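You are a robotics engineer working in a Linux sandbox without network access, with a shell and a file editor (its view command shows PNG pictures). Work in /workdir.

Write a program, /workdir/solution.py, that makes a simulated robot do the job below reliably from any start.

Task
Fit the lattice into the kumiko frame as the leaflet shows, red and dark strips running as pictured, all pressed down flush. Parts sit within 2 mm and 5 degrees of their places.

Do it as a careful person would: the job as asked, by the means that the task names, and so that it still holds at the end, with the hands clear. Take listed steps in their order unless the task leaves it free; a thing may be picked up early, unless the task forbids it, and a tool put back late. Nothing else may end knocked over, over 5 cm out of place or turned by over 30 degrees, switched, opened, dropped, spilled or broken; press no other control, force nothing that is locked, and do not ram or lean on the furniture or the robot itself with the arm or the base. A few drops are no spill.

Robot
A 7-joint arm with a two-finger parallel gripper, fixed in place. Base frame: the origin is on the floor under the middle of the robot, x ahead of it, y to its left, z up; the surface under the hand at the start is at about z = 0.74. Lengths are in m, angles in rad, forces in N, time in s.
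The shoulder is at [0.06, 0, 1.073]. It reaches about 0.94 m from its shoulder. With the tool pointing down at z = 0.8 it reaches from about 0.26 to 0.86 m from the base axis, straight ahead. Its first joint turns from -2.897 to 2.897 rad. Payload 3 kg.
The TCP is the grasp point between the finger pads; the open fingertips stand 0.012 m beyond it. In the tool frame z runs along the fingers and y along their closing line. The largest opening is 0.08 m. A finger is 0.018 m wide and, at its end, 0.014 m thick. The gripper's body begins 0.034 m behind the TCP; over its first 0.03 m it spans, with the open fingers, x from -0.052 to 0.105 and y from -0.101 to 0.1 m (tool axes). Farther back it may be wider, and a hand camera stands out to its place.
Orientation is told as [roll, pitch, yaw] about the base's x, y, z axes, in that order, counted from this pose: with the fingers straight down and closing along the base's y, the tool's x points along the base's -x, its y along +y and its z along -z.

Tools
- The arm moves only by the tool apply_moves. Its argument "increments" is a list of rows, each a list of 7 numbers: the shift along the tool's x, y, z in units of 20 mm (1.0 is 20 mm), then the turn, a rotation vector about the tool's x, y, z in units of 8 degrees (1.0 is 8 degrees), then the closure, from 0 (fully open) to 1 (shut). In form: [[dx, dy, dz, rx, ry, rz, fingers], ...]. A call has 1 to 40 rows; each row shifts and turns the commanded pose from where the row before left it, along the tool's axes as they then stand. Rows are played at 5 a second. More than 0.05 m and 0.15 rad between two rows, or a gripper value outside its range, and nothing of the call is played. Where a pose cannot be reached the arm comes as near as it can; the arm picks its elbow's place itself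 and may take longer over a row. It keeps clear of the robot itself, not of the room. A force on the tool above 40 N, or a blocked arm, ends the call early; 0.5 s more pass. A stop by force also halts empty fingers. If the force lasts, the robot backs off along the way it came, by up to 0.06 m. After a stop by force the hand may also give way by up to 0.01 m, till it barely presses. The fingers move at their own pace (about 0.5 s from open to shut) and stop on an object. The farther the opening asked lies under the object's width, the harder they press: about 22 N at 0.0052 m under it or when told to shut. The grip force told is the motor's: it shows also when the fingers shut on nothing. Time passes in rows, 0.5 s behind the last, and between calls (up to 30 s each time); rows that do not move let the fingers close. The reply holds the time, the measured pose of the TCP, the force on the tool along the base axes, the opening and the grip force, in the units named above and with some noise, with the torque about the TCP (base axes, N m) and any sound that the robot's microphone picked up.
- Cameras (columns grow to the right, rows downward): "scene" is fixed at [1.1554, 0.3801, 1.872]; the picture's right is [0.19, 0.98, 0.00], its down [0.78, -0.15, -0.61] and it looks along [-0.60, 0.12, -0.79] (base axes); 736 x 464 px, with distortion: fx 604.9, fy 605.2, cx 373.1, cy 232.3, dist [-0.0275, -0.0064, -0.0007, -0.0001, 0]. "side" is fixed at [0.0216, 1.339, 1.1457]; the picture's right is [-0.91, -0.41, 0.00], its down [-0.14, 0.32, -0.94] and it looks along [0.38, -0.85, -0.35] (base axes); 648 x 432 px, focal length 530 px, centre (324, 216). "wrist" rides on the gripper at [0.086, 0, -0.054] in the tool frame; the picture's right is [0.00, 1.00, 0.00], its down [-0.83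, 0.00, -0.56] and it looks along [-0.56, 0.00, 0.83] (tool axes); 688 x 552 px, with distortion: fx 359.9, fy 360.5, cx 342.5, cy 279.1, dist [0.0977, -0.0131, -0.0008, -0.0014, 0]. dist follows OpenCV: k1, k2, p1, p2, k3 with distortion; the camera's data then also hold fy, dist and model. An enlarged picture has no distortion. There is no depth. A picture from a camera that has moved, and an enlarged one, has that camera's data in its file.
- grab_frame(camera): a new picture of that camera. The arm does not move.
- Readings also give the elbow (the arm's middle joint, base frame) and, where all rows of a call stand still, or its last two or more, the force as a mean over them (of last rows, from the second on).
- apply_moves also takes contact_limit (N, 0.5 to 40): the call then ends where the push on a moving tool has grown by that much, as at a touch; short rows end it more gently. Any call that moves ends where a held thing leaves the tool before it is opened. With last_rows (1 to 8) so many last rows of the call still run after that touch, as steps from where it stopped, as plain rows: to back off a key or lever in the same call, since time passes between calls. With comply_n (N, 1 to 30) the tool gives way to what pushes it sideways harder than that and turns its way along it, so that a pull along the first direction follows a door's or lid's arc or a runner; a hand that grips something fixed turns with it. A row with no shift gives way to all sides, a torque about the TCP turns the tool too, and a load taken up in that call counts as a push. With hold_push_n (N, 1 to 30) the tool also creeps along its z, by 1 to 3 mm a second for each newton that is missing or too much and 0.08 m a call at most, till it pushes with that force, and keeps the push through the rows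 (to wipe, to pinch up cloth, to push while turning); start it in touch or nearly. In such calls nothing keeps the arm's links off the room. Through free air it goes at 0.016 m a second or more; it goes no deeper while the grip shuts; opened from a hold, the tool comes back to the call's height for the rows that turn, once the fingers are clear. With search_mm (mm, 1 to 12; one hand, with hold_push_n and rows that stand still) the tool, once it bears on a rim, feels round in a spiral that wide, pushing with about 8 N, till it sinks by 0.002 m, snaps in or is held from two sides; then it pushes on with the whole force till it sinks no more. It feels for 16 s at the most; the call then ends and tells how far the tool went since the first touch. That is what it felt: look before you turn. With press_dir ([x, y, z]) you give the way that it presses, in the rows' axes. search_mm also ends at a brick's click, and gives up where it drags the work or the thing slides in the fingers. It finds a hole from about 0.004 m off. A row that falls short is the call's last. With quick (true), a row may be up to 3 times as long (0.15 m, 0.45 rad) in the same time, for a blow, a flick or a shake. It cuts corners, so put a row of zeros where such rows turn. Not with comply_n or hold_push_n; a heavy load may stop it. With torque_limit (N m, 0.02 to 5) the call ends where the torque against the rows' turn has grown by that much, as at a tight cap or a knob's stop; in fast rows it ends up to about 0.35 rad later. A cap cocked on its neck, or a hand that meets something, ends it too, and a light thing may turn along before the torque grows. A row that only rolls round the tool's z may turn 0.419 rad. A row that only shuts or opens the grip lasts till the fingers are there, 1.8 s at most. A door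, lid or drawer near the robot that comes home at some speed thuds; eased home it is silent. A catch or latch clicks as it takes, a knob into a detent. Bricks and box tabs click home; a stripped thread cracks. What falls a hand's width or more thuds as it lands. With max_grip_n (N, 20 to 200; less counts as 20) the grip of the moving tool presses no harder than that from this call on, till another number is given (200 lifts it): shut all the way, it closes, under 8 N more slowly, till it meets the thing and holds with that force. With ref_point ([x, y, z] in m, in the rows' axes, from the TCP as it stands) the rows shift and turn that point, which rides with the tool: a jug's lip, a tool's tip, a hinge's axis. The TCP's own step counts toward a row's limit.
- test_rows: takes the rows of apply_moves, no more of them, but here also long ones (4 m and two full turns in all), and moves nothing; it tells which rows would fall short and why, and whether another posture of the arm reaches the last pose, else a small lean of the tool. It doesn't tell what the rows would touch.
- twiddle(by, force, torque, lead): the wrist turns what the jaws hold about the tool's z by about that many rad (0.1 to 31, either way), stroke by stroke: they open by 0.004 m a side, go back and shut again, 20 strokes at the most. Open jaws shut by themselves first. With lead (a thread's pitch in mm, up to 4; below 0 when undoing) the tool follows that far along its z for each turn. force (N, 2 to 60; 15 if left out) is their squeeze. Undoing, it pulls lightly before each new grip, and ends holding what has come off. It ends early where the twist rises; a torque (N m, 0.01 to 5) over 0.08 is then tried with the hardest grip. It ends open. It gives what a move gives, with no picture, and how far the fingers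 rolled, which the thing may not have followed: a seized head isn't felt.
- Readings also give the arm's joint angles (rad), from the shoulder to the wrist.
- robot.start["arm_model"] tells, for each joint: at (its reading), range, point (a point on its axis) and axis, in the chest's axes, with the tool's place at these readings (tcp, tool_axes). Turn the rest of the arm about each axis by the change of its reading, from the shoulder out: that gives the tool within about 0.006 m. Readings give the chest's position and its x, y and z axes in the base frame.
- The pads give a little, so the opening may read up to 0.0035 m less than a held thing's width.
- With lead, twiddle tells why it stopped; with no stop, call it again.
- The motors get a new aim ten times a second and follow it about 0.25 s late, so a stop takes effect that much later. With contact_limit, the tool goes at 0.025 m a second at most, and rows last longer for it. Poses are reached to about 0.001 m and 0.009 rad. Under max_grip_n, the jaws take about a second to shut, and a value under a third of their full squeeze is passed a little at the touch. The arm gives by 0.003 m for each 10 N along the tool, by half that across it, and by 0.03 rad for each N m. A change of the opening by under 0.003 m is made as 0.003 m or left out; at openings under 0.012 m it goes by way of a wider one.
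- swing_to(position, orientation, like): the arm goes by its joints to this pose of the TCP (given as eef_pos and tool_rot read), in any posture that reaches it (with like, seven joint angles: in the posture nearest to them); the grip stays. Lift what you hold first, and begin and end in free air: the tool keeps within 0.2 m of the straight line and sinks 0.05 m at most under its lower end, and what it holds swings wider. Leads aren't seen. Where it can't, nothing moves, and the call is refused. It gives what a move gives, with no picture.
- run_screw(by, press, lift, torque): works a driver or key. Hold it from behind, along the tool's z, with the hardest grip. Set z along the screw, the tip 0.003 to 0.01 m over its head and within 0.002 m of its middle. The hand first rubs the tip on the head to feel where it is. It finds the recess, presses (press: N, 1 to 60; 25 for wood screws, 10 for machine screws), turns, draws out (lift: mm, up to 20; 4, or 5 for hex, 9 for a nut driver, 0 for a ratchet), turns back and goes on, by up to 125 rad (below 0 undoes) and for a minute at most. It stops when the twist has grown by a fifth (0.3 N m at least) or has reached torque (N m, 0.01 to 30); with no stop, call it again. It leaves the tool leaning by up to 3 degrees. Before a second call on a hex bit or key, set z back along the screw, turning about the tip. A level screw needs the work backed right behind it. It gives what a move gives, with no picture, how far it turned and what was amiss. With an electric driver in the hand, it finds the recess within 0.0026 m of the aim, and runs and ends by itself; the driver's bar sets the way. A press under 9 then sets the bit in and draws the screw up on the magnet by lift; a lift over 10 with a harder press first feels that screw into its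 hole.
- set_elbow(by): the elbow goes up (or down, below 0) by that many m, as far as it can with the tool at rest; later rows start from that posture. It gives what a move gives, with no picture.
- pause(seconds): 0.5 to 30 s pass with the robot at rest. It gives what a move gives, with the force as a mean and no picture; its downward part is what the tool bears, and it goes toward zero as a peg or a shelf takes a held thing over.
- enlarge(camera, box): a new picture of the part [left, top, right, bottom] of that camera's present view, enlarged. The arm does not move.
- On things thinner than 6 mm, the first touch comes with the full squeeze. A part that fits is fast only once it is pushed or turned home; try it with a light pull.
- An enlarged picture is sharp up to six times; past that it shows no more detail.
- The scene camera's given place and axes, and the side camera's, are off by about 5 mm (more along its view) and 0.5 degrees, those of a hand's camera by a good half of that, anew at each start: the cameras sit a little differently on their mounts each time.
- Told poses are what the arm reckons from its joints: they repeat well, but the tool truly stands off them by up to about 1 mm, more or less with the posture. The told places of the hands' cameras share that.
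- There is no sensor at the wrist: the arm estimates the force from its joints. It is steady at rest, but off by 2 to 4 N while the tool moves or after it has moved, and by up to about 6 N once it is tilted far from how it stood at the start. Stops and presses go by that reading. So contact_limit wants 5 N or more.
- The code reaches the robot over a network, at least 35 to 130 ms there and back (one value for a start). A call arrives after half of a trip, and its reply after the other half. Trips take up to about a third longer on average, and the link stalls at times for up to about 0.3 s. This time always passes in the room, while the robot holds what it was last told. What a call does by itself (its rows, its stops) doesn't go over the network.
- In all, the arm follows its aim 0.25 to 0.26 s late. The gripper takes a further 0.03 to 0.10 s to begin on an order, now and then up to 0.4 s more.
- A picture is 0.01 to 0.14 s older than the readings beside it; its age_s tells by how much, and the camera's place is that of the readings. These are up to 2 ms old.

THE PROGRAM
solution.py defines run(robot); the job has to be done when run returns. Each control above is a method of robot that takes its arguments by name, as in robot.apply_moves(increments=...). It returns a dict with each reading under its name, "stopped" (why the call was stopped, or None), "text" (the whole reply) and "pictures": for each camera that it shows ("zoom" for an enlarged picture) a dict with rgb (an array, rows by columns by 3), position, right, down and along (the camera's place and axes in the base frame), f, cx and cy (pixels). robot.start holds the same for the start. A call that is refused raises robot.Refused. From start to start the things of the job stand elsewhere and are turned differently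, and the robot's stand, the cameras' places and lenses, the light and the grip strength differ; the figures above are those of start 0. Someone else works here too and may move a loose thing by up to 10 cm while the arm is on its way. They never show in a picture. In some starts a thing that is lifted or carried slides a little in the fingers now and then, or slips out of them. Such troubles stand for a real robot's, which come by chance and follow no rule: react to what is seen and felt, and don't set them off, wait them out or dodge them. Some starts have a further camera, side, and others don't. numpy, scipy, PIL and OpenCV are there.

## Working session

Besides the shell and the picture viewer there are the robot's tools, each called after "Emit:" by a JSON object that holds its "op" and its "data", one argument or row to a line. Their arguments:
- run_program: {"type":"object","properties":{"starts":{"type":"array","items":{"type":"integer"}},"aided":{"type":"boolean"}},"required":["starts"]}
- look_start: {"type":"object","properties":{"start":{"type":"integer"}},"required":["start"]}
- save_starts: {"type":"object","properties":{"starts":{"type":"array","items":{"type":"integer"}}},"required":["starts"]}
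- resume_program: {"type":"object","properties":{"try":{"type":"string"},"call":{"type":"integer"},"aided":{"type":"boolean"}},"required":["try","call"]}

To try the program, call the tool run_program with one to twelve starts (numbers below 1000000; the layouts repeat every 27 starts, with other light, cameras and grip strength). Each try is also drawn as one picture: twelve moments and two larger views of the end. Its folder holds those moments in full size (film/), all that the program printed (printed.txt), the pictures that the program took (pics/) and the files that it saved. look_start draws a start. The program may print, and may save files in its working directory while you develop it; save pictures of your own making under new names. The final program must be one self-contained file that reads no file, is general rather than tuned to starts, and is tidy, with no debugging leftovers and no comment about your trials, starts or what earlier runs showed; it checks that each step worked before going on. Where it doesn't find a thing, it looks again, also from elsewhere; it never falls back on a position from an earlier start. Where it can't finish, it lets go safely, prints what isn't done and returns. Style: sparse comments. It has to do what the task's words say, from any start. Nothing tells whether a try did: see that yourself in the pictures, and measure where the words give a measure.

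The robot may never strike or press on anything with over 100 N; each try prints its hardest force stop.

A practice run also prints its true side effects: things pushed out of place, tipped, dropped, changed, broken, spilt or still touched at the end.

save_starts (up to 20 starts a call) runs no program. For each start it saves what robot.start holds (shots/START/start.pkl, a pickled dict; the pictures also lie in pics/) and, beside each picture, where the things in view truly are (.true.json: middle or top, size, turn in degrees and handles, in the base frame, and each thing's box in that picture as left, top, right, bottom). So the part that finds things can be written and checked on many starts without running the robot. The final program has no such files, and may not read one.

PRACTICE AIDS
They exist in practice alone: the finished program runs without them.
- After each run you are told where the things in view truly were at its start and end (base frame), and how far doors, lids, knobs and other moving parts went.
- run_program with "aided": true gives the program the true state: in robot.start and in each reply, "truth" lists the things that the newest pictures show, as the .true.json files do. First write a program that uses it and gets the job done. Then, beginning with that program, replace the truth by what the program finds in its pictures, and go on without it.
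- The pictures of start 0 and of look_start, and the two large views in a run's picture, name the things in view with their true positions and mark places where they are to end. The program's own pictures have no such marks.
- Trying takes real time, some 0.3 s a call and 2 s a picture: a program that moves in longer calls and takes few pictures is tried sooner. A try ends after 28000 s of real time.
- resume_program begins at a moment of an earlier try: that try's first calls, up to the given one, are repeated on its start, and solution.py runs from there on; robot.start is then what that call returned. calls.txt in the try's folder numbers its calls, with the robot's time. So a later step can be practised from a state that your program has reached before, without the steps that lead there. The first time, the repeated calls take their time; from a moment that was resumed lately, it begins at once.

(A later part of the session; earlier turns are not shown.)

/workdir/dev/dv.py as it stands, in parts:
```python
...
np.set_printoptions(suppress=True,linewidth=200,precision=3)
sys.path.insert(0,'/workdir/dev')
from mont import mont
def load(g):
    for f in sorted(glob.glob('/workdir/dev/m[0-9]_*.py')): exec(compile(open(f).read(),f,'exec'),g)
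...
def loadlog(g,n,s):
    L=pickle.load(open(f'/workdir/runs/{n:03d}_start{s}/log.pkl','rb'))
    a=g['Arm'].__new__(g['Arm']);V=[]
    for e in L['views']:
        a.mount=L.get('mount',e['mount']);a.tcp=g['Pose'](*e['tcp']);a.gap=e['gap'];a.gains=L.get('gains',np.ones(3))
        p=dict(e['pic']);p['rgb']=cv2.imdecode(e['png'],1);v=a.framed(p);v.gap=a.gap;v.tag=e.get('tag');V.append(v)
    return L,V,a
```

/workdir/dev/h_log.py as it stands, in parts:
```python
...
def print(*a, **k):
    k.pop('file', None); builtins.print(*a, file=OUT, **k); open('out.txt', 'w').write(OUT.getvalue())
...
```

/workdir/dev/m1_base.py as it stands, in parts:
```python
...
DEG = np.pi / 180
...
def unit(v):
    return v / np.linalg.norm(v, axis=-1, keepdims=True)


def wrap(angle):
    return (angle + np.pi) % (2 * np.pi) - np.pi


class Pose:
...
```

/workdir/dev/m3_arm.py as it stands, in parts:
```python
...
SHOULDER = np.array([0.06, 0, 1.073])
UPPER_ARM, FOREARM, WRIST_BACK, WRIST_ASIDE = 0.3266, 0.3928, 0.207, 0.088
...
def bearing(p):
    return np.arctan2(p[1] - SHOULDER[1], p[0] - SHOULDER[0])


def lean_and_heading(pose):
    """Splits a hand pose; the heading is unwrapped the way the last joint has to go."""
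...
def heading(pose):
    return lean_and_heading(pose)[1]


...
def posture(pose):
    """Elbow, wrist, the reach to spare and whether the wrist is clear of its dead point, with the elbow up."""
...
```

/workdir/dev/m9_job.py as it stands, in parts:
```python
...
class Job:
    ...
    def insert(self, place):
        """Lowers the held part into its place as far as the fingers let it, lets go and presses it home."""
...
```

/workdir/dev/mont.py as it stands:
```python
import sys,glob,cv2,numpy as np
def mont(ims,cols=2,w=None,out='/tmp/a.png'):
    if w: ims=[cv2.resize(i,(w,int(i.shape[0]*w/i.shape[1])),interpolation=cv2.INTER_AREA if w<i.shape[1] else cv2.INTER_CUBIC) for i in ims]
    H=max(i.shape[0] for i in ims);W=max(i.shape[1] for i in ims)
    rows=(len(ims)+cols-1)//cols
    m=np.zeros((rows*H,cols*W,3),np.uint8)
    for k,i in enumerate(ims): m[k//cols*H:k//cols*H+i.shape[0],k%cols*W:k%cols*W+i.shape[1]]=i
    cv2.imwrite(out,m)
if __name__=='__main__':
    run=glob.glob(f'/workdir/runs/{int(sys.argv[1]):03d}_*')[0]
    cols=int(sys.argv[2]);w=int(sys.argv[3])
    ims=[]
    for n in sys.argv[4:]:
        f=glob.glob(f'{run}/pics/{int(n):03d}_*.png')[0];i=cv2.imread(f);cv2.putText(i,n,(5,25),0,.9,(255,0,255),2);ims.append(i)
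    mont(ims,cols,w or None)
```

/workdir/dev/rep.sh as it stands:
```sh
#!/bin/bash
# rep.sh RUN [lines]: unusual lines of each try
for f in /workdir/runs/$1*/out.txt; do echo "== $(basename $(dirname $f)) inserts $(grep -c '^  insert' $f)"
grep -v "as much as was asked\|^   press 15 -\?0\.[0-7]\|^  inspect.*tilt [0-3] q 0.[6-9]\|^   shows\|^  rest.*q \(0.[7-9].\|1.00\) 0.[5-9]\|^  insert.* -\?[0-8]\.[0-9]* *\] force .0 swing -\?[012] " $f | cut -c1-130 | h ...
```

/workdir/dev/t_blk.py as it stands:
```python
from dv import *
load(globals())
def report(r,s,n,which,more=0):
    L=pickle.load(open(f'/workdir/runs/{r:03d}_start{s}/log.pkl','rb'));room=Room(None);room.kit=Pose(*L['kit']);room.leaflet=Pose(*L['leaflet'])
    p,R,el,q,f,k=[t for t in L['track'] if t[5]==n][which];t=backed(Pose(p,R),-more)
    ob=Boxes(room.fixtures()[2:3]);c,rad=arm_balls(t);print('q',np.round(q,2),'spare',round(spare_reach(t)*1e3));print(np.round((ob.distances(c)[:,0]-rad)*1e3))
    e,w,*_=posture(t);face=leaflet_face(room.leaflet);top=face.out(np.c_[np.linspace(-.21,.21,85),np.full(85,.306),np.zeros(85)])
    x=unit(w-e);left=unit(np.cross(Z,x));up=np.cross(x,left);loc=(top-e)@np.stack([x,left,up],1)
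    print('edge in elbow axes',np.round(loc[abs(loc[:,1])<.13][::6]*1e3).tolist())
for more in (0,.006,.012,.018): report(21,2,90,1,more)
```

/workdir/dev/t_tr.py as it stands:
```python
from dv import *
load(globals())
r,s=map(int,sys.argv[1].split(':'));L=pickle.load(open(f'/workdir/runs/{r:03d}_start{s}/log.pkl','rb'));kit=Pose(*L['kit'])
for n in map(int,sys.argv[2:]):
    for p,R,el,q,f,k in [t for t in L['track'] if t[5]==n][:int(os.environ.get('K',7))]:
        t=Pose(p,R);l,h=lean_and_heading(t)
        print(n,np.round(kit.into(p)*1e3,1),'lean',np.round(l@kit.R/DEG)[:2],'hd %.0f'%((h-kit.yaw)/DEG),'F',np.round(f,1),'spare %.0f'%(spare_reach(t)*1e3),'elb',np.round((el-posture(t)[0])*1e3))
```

Emit:
{"op": "run_program", "data": {
  "starts": [16,13,4,1],
  "aided": true
}}

```text
start 16: the program ran to its end; ended at 420 s after 284 calls; force stops 0; side effects: none; picture: runs/022_start16/film.png
truly, at the start (base frame, m): long lattice bar middle [0.837, 0.19, 0.756], turned -89.0 degrees; short lattice bar middle [0.832, -0.409, 0.756], turned -84.0 degrees; long lattice bar middle [0.795, 0.19, 0.756], turned -91.0 degrees; short lattice bar middle [0.788, -0.279, 0.756], turned 82.0 degrees; red padauk strip middle [0.898, 0.176, 0.749], turned 33.0 degrees; dark walnut strip middle [0.874, -0.296, 0.756], turned 105.0 degrees; red padauk strip middle [0.707, 0.09, 0.756], turned 80.0 degrees; dark walnut strip middle [0.685, -0.363, 0.756], turned 4.0 degrees; red padauk strip middle [0.633, 0.159, 0.756], turned 139.0 degrees; dark walnut strip middle [0.546, -0.35, 0.748], turned -137.0 degrees; red padauk strip middle [0.69, 0.334, 0.756], turned 10.0 degrees; dark walnut strip middle [0.67, -0.398, 0.756], turned 18.0 degrees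; red padauk strip middle [0.568, 0.056, 0.756], turned -39.0 degrees; dark walnut strip middle [0.606, -0.268, 0.756], turned -64.0 degrees; oak kumiko frame middle [0.715, -0.065, 0.758], turned -90.0 degrees
truly, at the end (base frame, m): long lattice bar middle [0.657, 0.235, 0.756], turned -60.0 degrees; short lattice bar middle [0.832, -0.409, 0.756], turned -84.0 degrees; long lattice bar middle [0.795, 0.19, 0.756], turned -92.0 degrees; short lattice bar middle [0.788, -0.279, 0.756], turned 81.0 degrees; red padauk strip middle [0.542, 0.26, 0.742], turned 75.0 degrees; dark walnut strip middle [0.874, -0.296, 0.756], turned 105.0 degrees; red padauk strip middle [0.716, 0.086, 0.756], turned 0.0 degrees; dark walnut strip middle [0.685, -0.335, 0.756], turned 0.0 degrees; red padauk strip middle [0.633, 0.159, 0.756], turned 139.0 degrees; dark walnut strip middle [0.684, -0.274, 0.756], turned 180.0 degrees; red padauk strip middle [0.69, 0.334, 0.756], turned 10.0 degrees; dark walnut strip middle [0.67, -0.398, 0.756], turned 18.0 degrees; red padauk strip middle [0.568, 0.056, 0.756], turned -39.0 degrees; dark walnut strip middle [0.606, -0.268, 0.756], turned -64.0 degrees; oak kumiko frame middle [0.715, -0.065, 0.758], turned -90.0 degrees; kumiko kit board middle [0.725, -0.065, 0.748], turned -90.0 degrees

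start 13: the program ran to its end; ended at 316 s after 198 calls; force stops 0; side effects: none; picture: runs/022_start13/film.png
truly, at the start (base frame, m): long lattice bar middle [0.568, 0.228, 0.756], turned 136.0 degrees; short lattice bar middle [0.135, 0.638, 0.756], turned 117.0 degrees; long lattice bar middle [0.598, 0.258, 0.756], turned 133.0 degrees; short lattice bar middle [0.225, 0.628, 0.756], turned 127.0 degrees; red padauk strip middle [0.686, 0.288, 0.756], turned 35.0 degrees; dark walnut strip middle [0.336, 0.586, 0.756], turned 122.0 degrees; red padauk strip middle [0.474, 0.3, 0.756], turned 55.0 degrees; dark walnut strip middle [0.331, 0.653, 0.756], turned -79.0 degrees; red padauk strip middle [0.626, 0.406, 0.756], turned 84.0 degrees; dark walnut strip middle [0.207, 0.756, 0.756], turned -95.0 degrees; red padauk strip middle [0.775, 0.429, 0.742], turned -59.0 degrees; dark walnut strip middle [0.291, 0.807, 0.756], turned 9.0 degrees; red padauk strip middle [0.714, 0.183, 0.756], turned -106.0 degrees; dark walnut strip middle [0.393, 0.728, 0.756], turned -7.0 degrees; kumiko leaflet middle [0.26, 0.303, 0.873], turned 136.0 degrees
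truly, at the end (base frame, m): long lattice bar middle [0.569, 0.229, 0.756], turned 136.0 degrees; short lattice bar middle [0.136, 0.638, 0.756], turned 117.0 degrees; long lattice bar middle [0.599, 0.259, 0.756], turned 134.0 degrees; short lattice bar middle [0.225, 0.628, 0.756], turned 127.0 degrees; red padauk strip middle [0.687, 0.289, 0.756], turned 35.0 degrees; dark walnut strip middle [0.337, 0.586, 0.756], turned 122.0 degrees; red padauk strip middle [0.475, 0.3, 0.756], turned 55.0 degrees; dark walnut strip middle [0.331, 0.654, 0.756], turned -78.0 degrees; red padauk strip middle [0.627, 0.407, 0.756], turned 84.0 degrees; dark walnut strip middle [0.207, 0.756, 0.756], turned -95.0 degrees; red padauk strip middle [0.602, 0.325, 0.756], turned -45.0 degrees; dark walnut strip middle [0.283, 0.728, 0.756], turned 15.0 degrees; red padauk strip middle [0.714, 0.184, 0.756], turned -106.0 degrees; dark walnut strip middle [0.393, 0.728, 0.756], turned -6.0 degrees; oak kumiko frame middle [0.474, 0.495, 0.758], turned 135.0 degrees; kumiko kit board middle [0.468, 0.488, 0.748], turned 135.0 degrees

start 4: the program ran to its end; ended at 344 s after 213 calls; force stops 0; side effects: none; picture: runs/022_start4/film.png
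truly, at the start (base frame, m): long lattice bar middle [0.828, 0.068, 0.756], turned -93.0 degrees; short lattice bar middle [0.613, -0.34, 0.756], turned 90.0 degrees; long lattice bar middle [0.79, -0.034, 0.756], turned 91.0 degrees; short lattice bar middle [0.745, -0.32, 0.756], turned -89.0 degrees; red padauk strip middle [0.847, 0.237, 0.754], turned 178.0 degrees; dark walnut strip middle [0.846, -0.308, 0.749], turned 137.0 degrees; red padauk strip middle [0.685, 0.223, 0.756], turned 109.0 degrees; dark walnut strip middle [0.524, -0.285, 0.756], turned 129.0 degrees; red padauk strip middle [0.639, 0.303, 0.756], turned -156.0 degrees; dark walnut strip middle [0.531, -0.346, 0.756], turned -166.0 degrees; red padauk strip middle [0.555, 0.159, 0.756], turned 93.0 degrees; dark walnut strip middle [0.715, -0.388, 0.756], turned 94.0 degrees; red padauk strip middle [0.529, 0.169, 0.756], turned 86.0 degrees; dark walnut strip middle [0.716, -0.444, 0.756], turned 171.0 degrees; oak kumiko frame middle [0.665, -0.065, 0.758], turned -90.0 degrees; kumiko kit board middle [0.675, -0.065, 0.748], turned -90.0 degrees
truly, at the end (base frame, m): long lattice bar middle [0.802, 0.069, 0.752], turned -89.0 degrees; short lattice bar middle [0.613, -0.34, 0.756], turned 90.0 degrees; long lattice bar middle [0.753, 0.175, 0.756], turned 90.0 degrees; short lattice bar middle [0.745, -0.32, 0.756], turned -89.0 degrees; red padauk strip middle [0.848, 0.237, 0.754], turned 178.0 degrees; dark walnut strip middle [0.667, -0.244, 0.751], turned 120.0 degrees; red padauk strip middle [0.685, 0.223, 0.756], turned 109.0 degrees; dark walnut strip middle [0.524, -0.285, 0.756], turned 129.0 degrees; red padauk strip middle [0.639, 0.303, 0.756], turned -156.0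 degrees; dark walnut strip middle [0.531, -0.346, 0.756], turned -166.0 degrees; red padauk strip middle [0.555, 0.159, 0.756], turned 93.0 degrees; dark walnut strip middle [0.698, -0.365, 0.756], turned 90.0 degrees; red padauk strip middle [0.529, 0.169, 0.756], turned 86.0 degrees; dark walnut strip middle [0.716, -0.444, 0.756], turned 171.0 degrees; oak kumiko frame middle [0.665, -0.065, 0.758], turned -90.0 degrees; kumiko kit board middle [0.675, -0.065, 0.748], turned -90.0 degrees

start 1: the program ran to its end; ended at 154 s after 95 calls; force stops 0; side effects: none; picture: runs/022_start1/film.png
truly, at the start (base frame, m): long lattice bar middle [0.507, 0.257, 0.756], turned 144.0 degrees; short lattice bar middle [0.207, 0.589, 0.756], turned 134.0 degrees; long lattice bar middle [0.605, 0.264, 0.756], turned 138.0 degrees; short lattice bar middle [0.237, 0.619, 0.756], turned 136.0 degrees; red padauk strip middle [0.642, 0.281, 0.756], turned 131.0 degrees; dark walnut strip middle [0.33, 0.548, 0.756], turned 72.0 degrees; red padauk strip middle [0.633, 0.34, 0.756], turned -58.0 degrees; dark walnut strip middle [0.295, 0.472, 0.756], turned 15.0 degrees; red padauk strip middle [0.714, 0.205, 0.756], turned -147.0 degrees; dark walnut strip middle [0.11, 0.6, 0.754], turned 34.0 degrees; red padauk strip middle [0.778, 0.288, 0.756], turned -2.0 degrees; dark walnut strip middle [0.26, 0.747, 0.756], turned 168.0 degrees; red padauk strip middle [0.774, 0.379, 0.756], turned 126.0 degrees; dark walnut strip middle [0.365, 0.807, 0.756], turned -2.0 degrees; kumiko leaflet middle [0.273, 0.294, 0.873], turned 135.0 degrees; oak kumiko frame middle [0.474, 0.495, 0.758], turned 135.0 degrees
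truly, at the end (base frame, m): long lattice bar middle [0.507, 0.257, 0.756], turned 144.0 degrees; short lattice bar middle [0.207, 0.589, 0.756], turned 134.0 degrees; long lattice bar middle [0.605, 0.264, 0.756], turned 138.0 degrees; short lattice bar middle [0.237, 0.619, 0.756], turned 136.0 degrees; red padauk strip middle [0.642, 0.281, 0.756], turned 131.0 degrees; dark walnut strip middle [0.33, 0.548, 0.756], turned 72.0 degrees; red padauk strip middle [0.633, 0.34, 0.756], turned -58.0 degrees; dark walnut strip middle [0.295, 0.472, 0.756], turned 15.0 degrees; red padauk strip middle [0.714, 0.205, 0.756], turned -147.0 degrees; dark walnut strip middle [0.11, 0.6, 0.754], turned 34.0 degrees; red padauk strip middle [0.778, 0.288, 0.756], turned -2.0 degrees; dark walnut strip middle [0.262, 0.75, 0.756], turned 165.0 degrees; red padauk strip middle [0.774, 0.379, 0.756], turned 126.0 degrees; dark walnut strip middle [0.365, 0.807, 0.756], turned -2.0 degrees; oak kumiko frame middle [0.474, 0.495, 0.758], turned 135.0 degrees; kumiko kit board middle [0.467, 0.488, 0.748], turned 135.0 degrees
```

```bash
cd /workdir; dev/rep.sh 022 40
```

```text
== 022_start1 inserts 0
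survey [2, 2, 5, 5] leaflet [  0. 190. -27.] 12
hard [('dark strip', [298.0, -144.0])]
  stage dark strip [ 0.    -1.     0.     0.611  0.     0.   ] False
   STOP stopped in row 4: the arm was blocked (forearm on something  ['restage', 'take', 'go', 'play']
  take short [  7.    2.1 -11.8] 8
   STOP stopped in row 3: the arm was blocked (forearm on something  ['restage', 'take', 'go', 'play']
  take short [  9.9   4.8 -12.1] 13
Trying again: the fingers met something. [30] 16
survey [2, 2, 3, 5] leaflet [  0. 193. -27.] 26
FETCHED dark strip 1 [60] 30
The lattice is fitted and pressed flush.
END [65] 153.8
== 022_start13 inserts 0
survey [2, 2, 5, 5] leaflet [ 19. 191. -27.] 12
hard [('dark strip', [349.0, -92.0]), ('red strip', [-260.0, -167.0])]
  stage dark strip [1.    1.    0.    0.14  0.314 0.   ] True
FETCHED dark strip 0 [51] 20
  inspect red strip [-260. -167.  -25.] tilt 90 q 0.77 23
  shove red strip [24. -6.  0.] True
   on top [2.5 2.7 0.9]
   dragged [-0.7 -0.4  0.9] [-1.3, -3.7, 5.2]
  inspect red strip [-252. -167.  -25.] tilt 90 q 0.79 27
  inspect red strip [-252. -167.  -24.] tilt 89 q 0.80 30
  shove red strip [24. -6.  0.] True
   on top [0.2 0.  0.6]
   dragged [-0.3 -0.2  0.4] [0.2, -4.8, 3.5]
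  inspect red strip [-230. -172.  -24.] tilt 90 q 0.86 34
  stage red strip [0.    1.    0.003 0.524 0.    0.   ] True
  inspect red strip [-240. -120.  -16.] tilt 90 q 0.75 38
  stand_up brink [ 0.   -0.42 -0.  ] [[32 35]] at [ 0.07 -0.41  0.18] 40
FETCHED red strip 0 [148] 44
The lattice is fitted and pressed flush.
END [154] 316.2
== 022_start16 inserts 0
survey [2, 2, 5, 5] leaflet [  1. 188. -25.] 12
hard [('red strip', [-240.0, 183.0]), ('dark strip', [231.0, 159.0]), ('dark strip', [284.0, -169.0])]
  inspect red strip [-240.  183.  -18.] tilt 97 q 0.63 15
  stage long bar [1.   1.   0.02 0.14 0.   0.  ] True
  inspect red strip [-240.  183.  -18.] tilt 95 q 0.80 22
  shove red strip [ 22. -33.  -0.] True
   on top [ 0.2  0.7 -0.7]
   dragged [-1.2 -0.3 -0.8] [2.5, -1.4, 4.6]
  inspect red strip [-219.  153.  -15.] tilt 91 q 0.82 26
  stage red strip [ 2.    -1.     0.011 -0.419  0.     0.   ] True
  inspect red strip [-330.   29.  -16.] tilt 90 q 0.76 30
  stand_up brink [0.   1.47 0.  ] [[35 36]] at [-0.04  0.01  0.21] 32
  gap 0.0
Trying again: the red strip is not in the fingers. [102] 32
survey [2, 2, 5, 4] leaflet [  3. 190. -25.] 42
FETCHED red strip 1 [131] 46
FETCHED dark strip 0 [154] 50
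  inspect dark strip [ 285. -168.  -19.] tilt 97 q 0.79 53
  stage dark strip [2. 1. 0. 0. 0. 0.] True
  inspect dark strip [180. -30. -15.] tilt 89 q 0.91 57
  stand_up brink [-0.   -0.17  0.  ] [[31 36]] at [-0.37  0.26 -0.18] 59
FETCHED dark strip 0 [216] 63
The lattice is fitted and pressed flush.
END [221] 420.1
== 022_start4 inserts 0
survey [2, 2, 5, 5] leaflet [ -5. 196. -28.] 12
hard [('long bar', [-133.0, 164.0]), ('dark strip', [243.0, 179.0])]
  shove long bar [ -1. -28.   0.] False
  inspect: no long bar [-134.  139.  -11.] q 0.83 19
  stage long bar [ 1.     1.     0.     0.    -0.157  0.   ] True
FETCHED long bar 0 [74] 27
  inspect dark strip [243. 179. -17.] tilt 99 q 0.78 30
  shove dark strip [-27. -29.   0.] True
   on top [-0.7 -0.8 -2.3]
   dragged [-0.6 -0.5 -2.6] [2.9, -2.2, 2.9]
  inspect dark strip [221. 156. -15.] tilt 90 q 0.77 34
  stage dark strip [ 0.    -1.     0.003 -0.262  0.     0.   ] True
  inspect dark strip [180.  -0. -14.] tilt 89 q 0.86 38
Trying again: no free place at the mat's edge. [121] 39
survey [2, 2, 5, 5] leaflet [ -3. 196. -28.] 49
FETCHED dark strip 1 [151] 53
The lattice is fitted and pressed flush.
END [160] 343.5
```

```bash
cd /workdir/dev; python3 - <<'P'
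from dv import *
load(globals())
ims=[]
for r,s,idx in ((22,16,(30,31)),(22,13,(39,)),(22,4,(16,17,18))):
    L,V,a=loadlog(globals(),r,s);ims+=[V[i].rgb[:,:,::-1] for i in idx]
mont(ims,3,500)
P
K=12 python3 t_tr.py 22:16 32; K=9 python3 t_tr.py 22:1 16; sed -i '$d' t_blk.py; python3 - <<'P'
import sys;sys.path.insert(0,'/workdir/dev')
from t_blk import *
for w in (2,3,4): report(22,1,16,w)
P
```

```text
32 [-325.1 -154.7   -1.9] lean [ 0. -0.] hd 179 F [-1.3 -1.   0.8] spare 233 elb [-1.  2. -0.]
32 [-324.4 -153.7   -0.5] lean [-0.  0.] hd 180 F [-1.3 -1.5  0.3] spare 231 elb [-1.  1.  0.]
32 [-324.5 -153.8   -0.5] lean [-0.  0.] hd 180 F [-0.6 -1.  -0.1] spare 231 elb [-1.  1.  0.]
32 [-324.3 -154.    -4.9] lean [-0.  0.] hd 180 F [-1.2 -0.8 -0.7] spare 231 elb [-1.  1.  0.]
32 [-324.3 -154.    -4.9] lean [-0.  0.] hd 179 F [-1.3 -0.8 -0.3] spare 230 elb [-1.  1.  0.]
32 [-324.3 -154.    -4.9] lean [-0.  0.] hd 179 F [-1.2 -1.3 -0.2] spare 230 elb [-1.  1.  0.]
32 [-324.3 -154.    -4.8] lean [-0.  0.] hd 179 F [-1.1 -1.5 -0.5] spare 230 elb [-1.  1. -0.]
32 [-324.3 -154.    -4.9] lean [-0.  0.] hd 179 F [-1.1 -1.3 -0.3] spare 230 elb [-1.  1.  0.]
32 [-324.3 -153.9   20.4] lean [-0.  0.] hd 179 F [-1.  -1.9  0. ] spare 235 elb [0. 0. 0.]
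32 [-324.2 -154.4   39.7] lean [-0.  0.] hd 179 F [-0.3 -1.1  0.2] spare 239 elb [-0.  0. -0.]
32 [-477.7  -58.5  217. ] lean [ -0. -23.] hd 179 F [-1.4 -2.6 -1.1] spare 17 elb [-4.  6. -0.]
16 [ 288.2 -134.6   19.6] lean [-25. -24.] hd 133 F [-0.4 -0.5 -1. ] spare 30 elb [ 61. -29. -13.]
16 [ 288.4 -134.3   19.1] lean [-25. -24.] hd 133 F [-0.7 -0.3  0.1] spare 31 elb [ 66. -32. -15.]
16 [ 289.1 -133.2   19.8] lean [-25. -24.] hd 133 F [-0.3 -1.1 -0.8] spare 31 elb [ 66. -32. -15.]
16 [ 293.6 -141.7   19. ] lean [-26. -24.] hd 133 F [-0.7 -0.1 -0.3] spare 24 elb [ 59. -29. -15.]
16 [ 293.1 -145.2   20.9] lean [-26. -24.] hd 133 F [ 0.  -0.7 -0.9] spare 22 elb [ 58. -28. -14.]
16 [ 285.3 -137.1   37.1] lean [-26. -24.] hd 133 F [-0.5 -1.3 -1. ] spare 34 elb [ 68. -33. -16.]
16 [ 285.  -137.1   37.2] lean [-26. -24.] hd 133 F [ 0.2 -1.8 -0.8] spare 34 elb [ 62. -29. -12.]
16 [369.7  -6.  229.7] lean [-9. -8.] hd 133 F [ 0.3  0.3 -0.3] spare 62 elb [47. -9. -7.]
16 [369.7  -6.4 229.5] lean [-9. -8.] hd 133 F [ 0.6 -0.2  0.3] spare 62 elb [24. -5. -2.]
q [ 0.87  1.28  0.49  1.09 -0.39  0.3  -3.44] spare 31
[258. 260. 262. 169. 172. 181. 150. 150. 156. 131. 129. 131. 109.  93.  94.  62.  48.  40.  37.  34.  38.]
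edge in elbow axes [[-3.0, -130.0, -118.0], [8.0, -102.0, -112.0], [19.0, -75.0, -107.0], [30.0, -48.0, -101.0], [42.0, -21.0, -95.0], [53.0, 6.0, -89.0], [64.0, 33.0, -83.0], [75.0, 61.0, -77.0], [87.0, 88.0, -71.0], [98.0, 115.0, -65.0]]
q [ 0.89  1.33  0.5   1.   -0.39  0.33 -3.45] spare 24
[264. 265. 267. 173. 176. 184. 153. 152. 157. 131. 128. 130. 107.  89.  84.  52.  37.  27.  22.  19.  23.]
edge in elbow axes [[-14.0, -129.0, -105.0], [-3.0, -102.0, -99.0], [8.0, -74.0, -94.0], [20.0, -47.0, -88.0], [31.0, -20.0, -83.0], [42.0, 7.0, -77.0], [54.0, 35.0, -72.0], [65.0, 62.0, -66.0], [76.0, 89.0, -61.0], [88.0, 116.0, -55.0]]
q [ 0.9   1.34  0.5   0.98 -0.39  0.34 -3.45] spare 22
[267. 268. 270. 176. 178. 185. 155. 153. 158. 132. 129. 130. 107.  89.  82.  51.  35.  25.  20.  16.  20.]
edge in elbow axes [[-17.0, -128.0, -102.0], [-5.0, -101.0, -97.0], [6.0, -73.0, -91.0], [17.0, -46.0, -86.0], [29.0, -19.0, -80.0], [40.0, 8.0, -75.0], [51.0, 36.0, -70.0], [63.0, 63.0, -64.0], [74.0, 90.0, -59.0], [85.0, 118.0, -53.0]]
```

View /tmp/a.png

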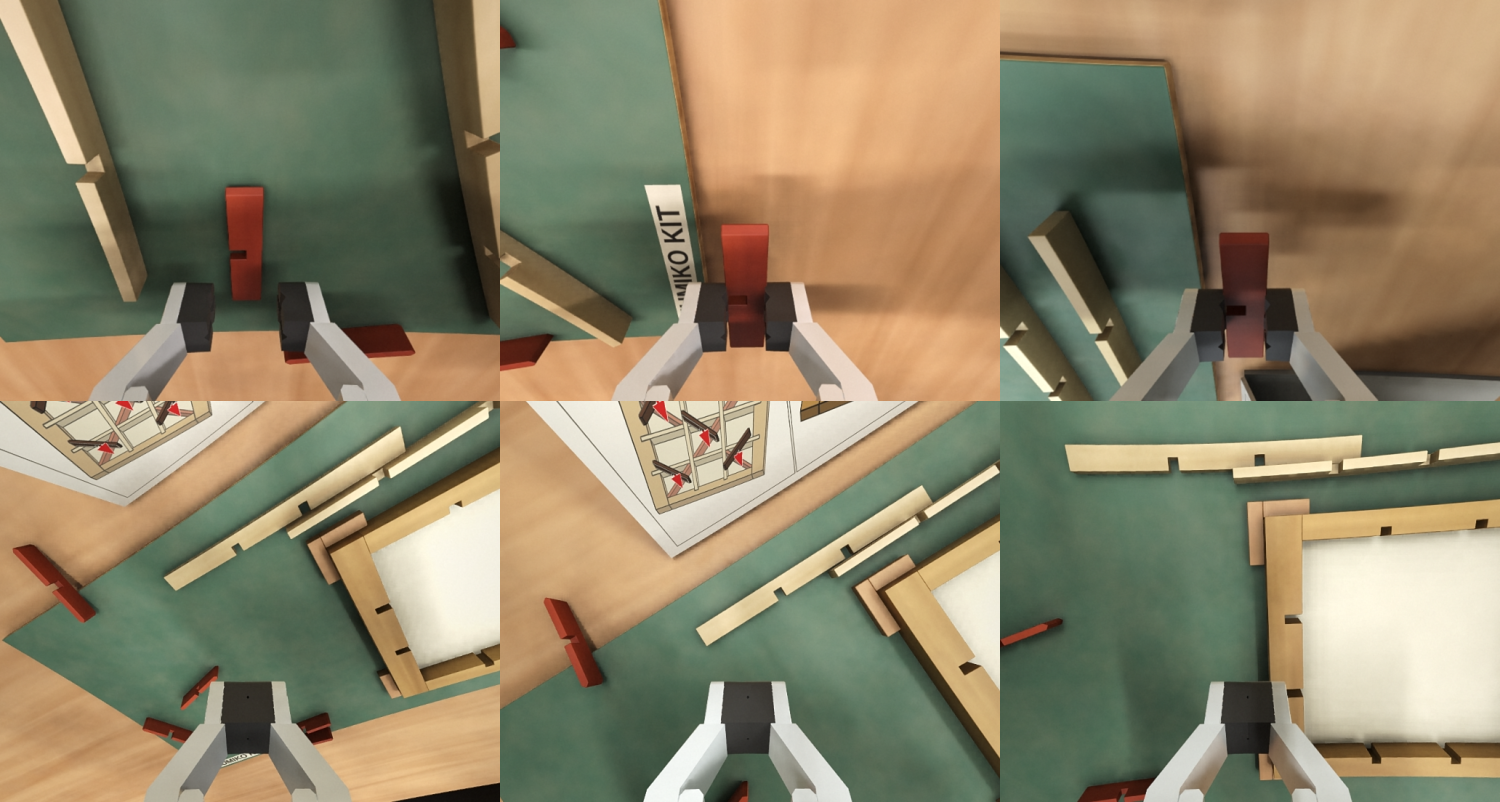

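```bash
cd /workdir/dev; python3 - <<'P'
from dv import *
load(globals())
def wind(pose):
    e,w,*_=posture(pose);axis=pose.R[:,2];d=unit(pose.p-WRIST_BACK*axis-w)
    a=np.arctan2(np.cross(d,-pose.R[:,0])@-axis,d@-pose.R[:,0]);ap=heading(pose)-bearing(pose.p);return ap,ap+wrap(a-ap)
rows=[]
for r,s in ((22,1),(22,13),(22,16),(21,2),(21,12)):
    L=pickle.load(open(f'/workdir/runs/{r:03d}_start{s}/log.pkl','rb'))
    for p,R,el,q,f,k in L['track']:
        t=Pose(p,R);e,w,*_=posture(t);out=unit(w-SHOULDER);rad=np.linalg.norm(np.cross(e-SHOULDER,out));sw=np.arcsin(np.clip((el-SHOULDER)@unit(np.cross(Z,out))/rad,-1,1))
        rows.append((r,s,k,*wind(t),-q[6],sw,np.linalg.norm(lean_and_heading(t)[0]),q[4],q[5]))
A=np.array(rows);m=abs(A[:,6])<.06
print('exact err',np.percentile(abs(A[m,4]-A[m,5]),[50,90,100]),'approx err',np.percentile(abs(A[m,3]-A[m,5]),[50,90,100]))
print(A[(A[:,1]==1)&(A[:,2]>=15)&(A[:,2]<=16)][:9,2:])
B=A[A[:,0]==22];print('swivel pct',np.percentile(abs(B[:,6])/DEG,[50,90,99,100]));print(np.unique(B[abs(B[:,6])>.35][:,[1,2,3,4,5,6,7]].round(1),axis=0)[:40])
P
```

```text
exact err [0.022 0.046 0.199] approx err [0.036 0.406 0.898]
[[15.     3.478  4.037  3.391 -0.838  0.613 -0.473  0.305]
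 [15.     3.476  4.035  3.475 -0.707  0.613 -0.318  0.286]
 [16.     3.476  4.013  3.48  -0.717  0.613 -0.319  0.298]
 [16.     3.474  4.013  3.44  -0.781  0.613 -0.391  0.305]
 [16.     3.475  4.019  3.437 -0.776  0.613 -0.393  0.302]
 [16.     3.474  3.969  3.452 -0.797  0.621 -0.391  0.328]
 [16.     3.472  3.948  3.451 -0.813  0.623 -0.391  0.335]
 [16.     3.476  4.013  3.423 -0.762  0.623 -0.405  0.3  ]
 [16.     3.476  4.014  3.484 -0.675  0.623 -0.295  0.288]]
swivel pct [ 8.521 18.067 44.128 48.014]
[[ 1.  15.   3.5  4.   3.4 -0.8  0.6]
 [ 1.  15.   3.5  4.   3.5 -0.7  0.6]
 [ 1.  16.   3.5  3.9  3.5 -0.8  0.6]
 [ 1.  16.   3.5  4.   3.4 -0.8  0.6]
 [ 1.  16.   3.5  4.   3.5 -0.8  0.6]
 [ 1.  16.   3.5  4.   3.5 -0.7  0.6]
 [13.  20.  -1.8 -1.4 -1.3  0.4  0.4]
 [13.  26.   3.1  3.1  2.9 -0.5  0.2]
 [13.  35.   1.2  0.9  1.2  0.6  0.4]
 [13.  35.   3.4  4.   3.1 -0.5  0.5]
 [13.  35.   3.4  4.   3.3 -0.5  0.5]
 [13.  35.   3.4  4.   3.3 -0.4  0.5]
 [13.  35.   3.4  4.1  3.3 -0.5  0.5]
 [16.   0.  -0.  -0.   0.1  0.4  0.4]
 [16.  19.  -1.8 -1.7 -1.7  0.4  0.1]
 [16.  19.   3.   3.   2.7 -0.4  0.2]
 [16.  21.   3.4  3.7  3.2 -0.5  0.4]
 [16.  22.   0.   0.   0.3  0.7  0.4]
 [16.  27.   1.2  1.7  1.5 -0.4  0.4]
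 [16.  47.   1.5  1.1  1.2  0.4  0.6]
 [16.  48.   1.5  1.1  1.2  0.4  0.6]]
```

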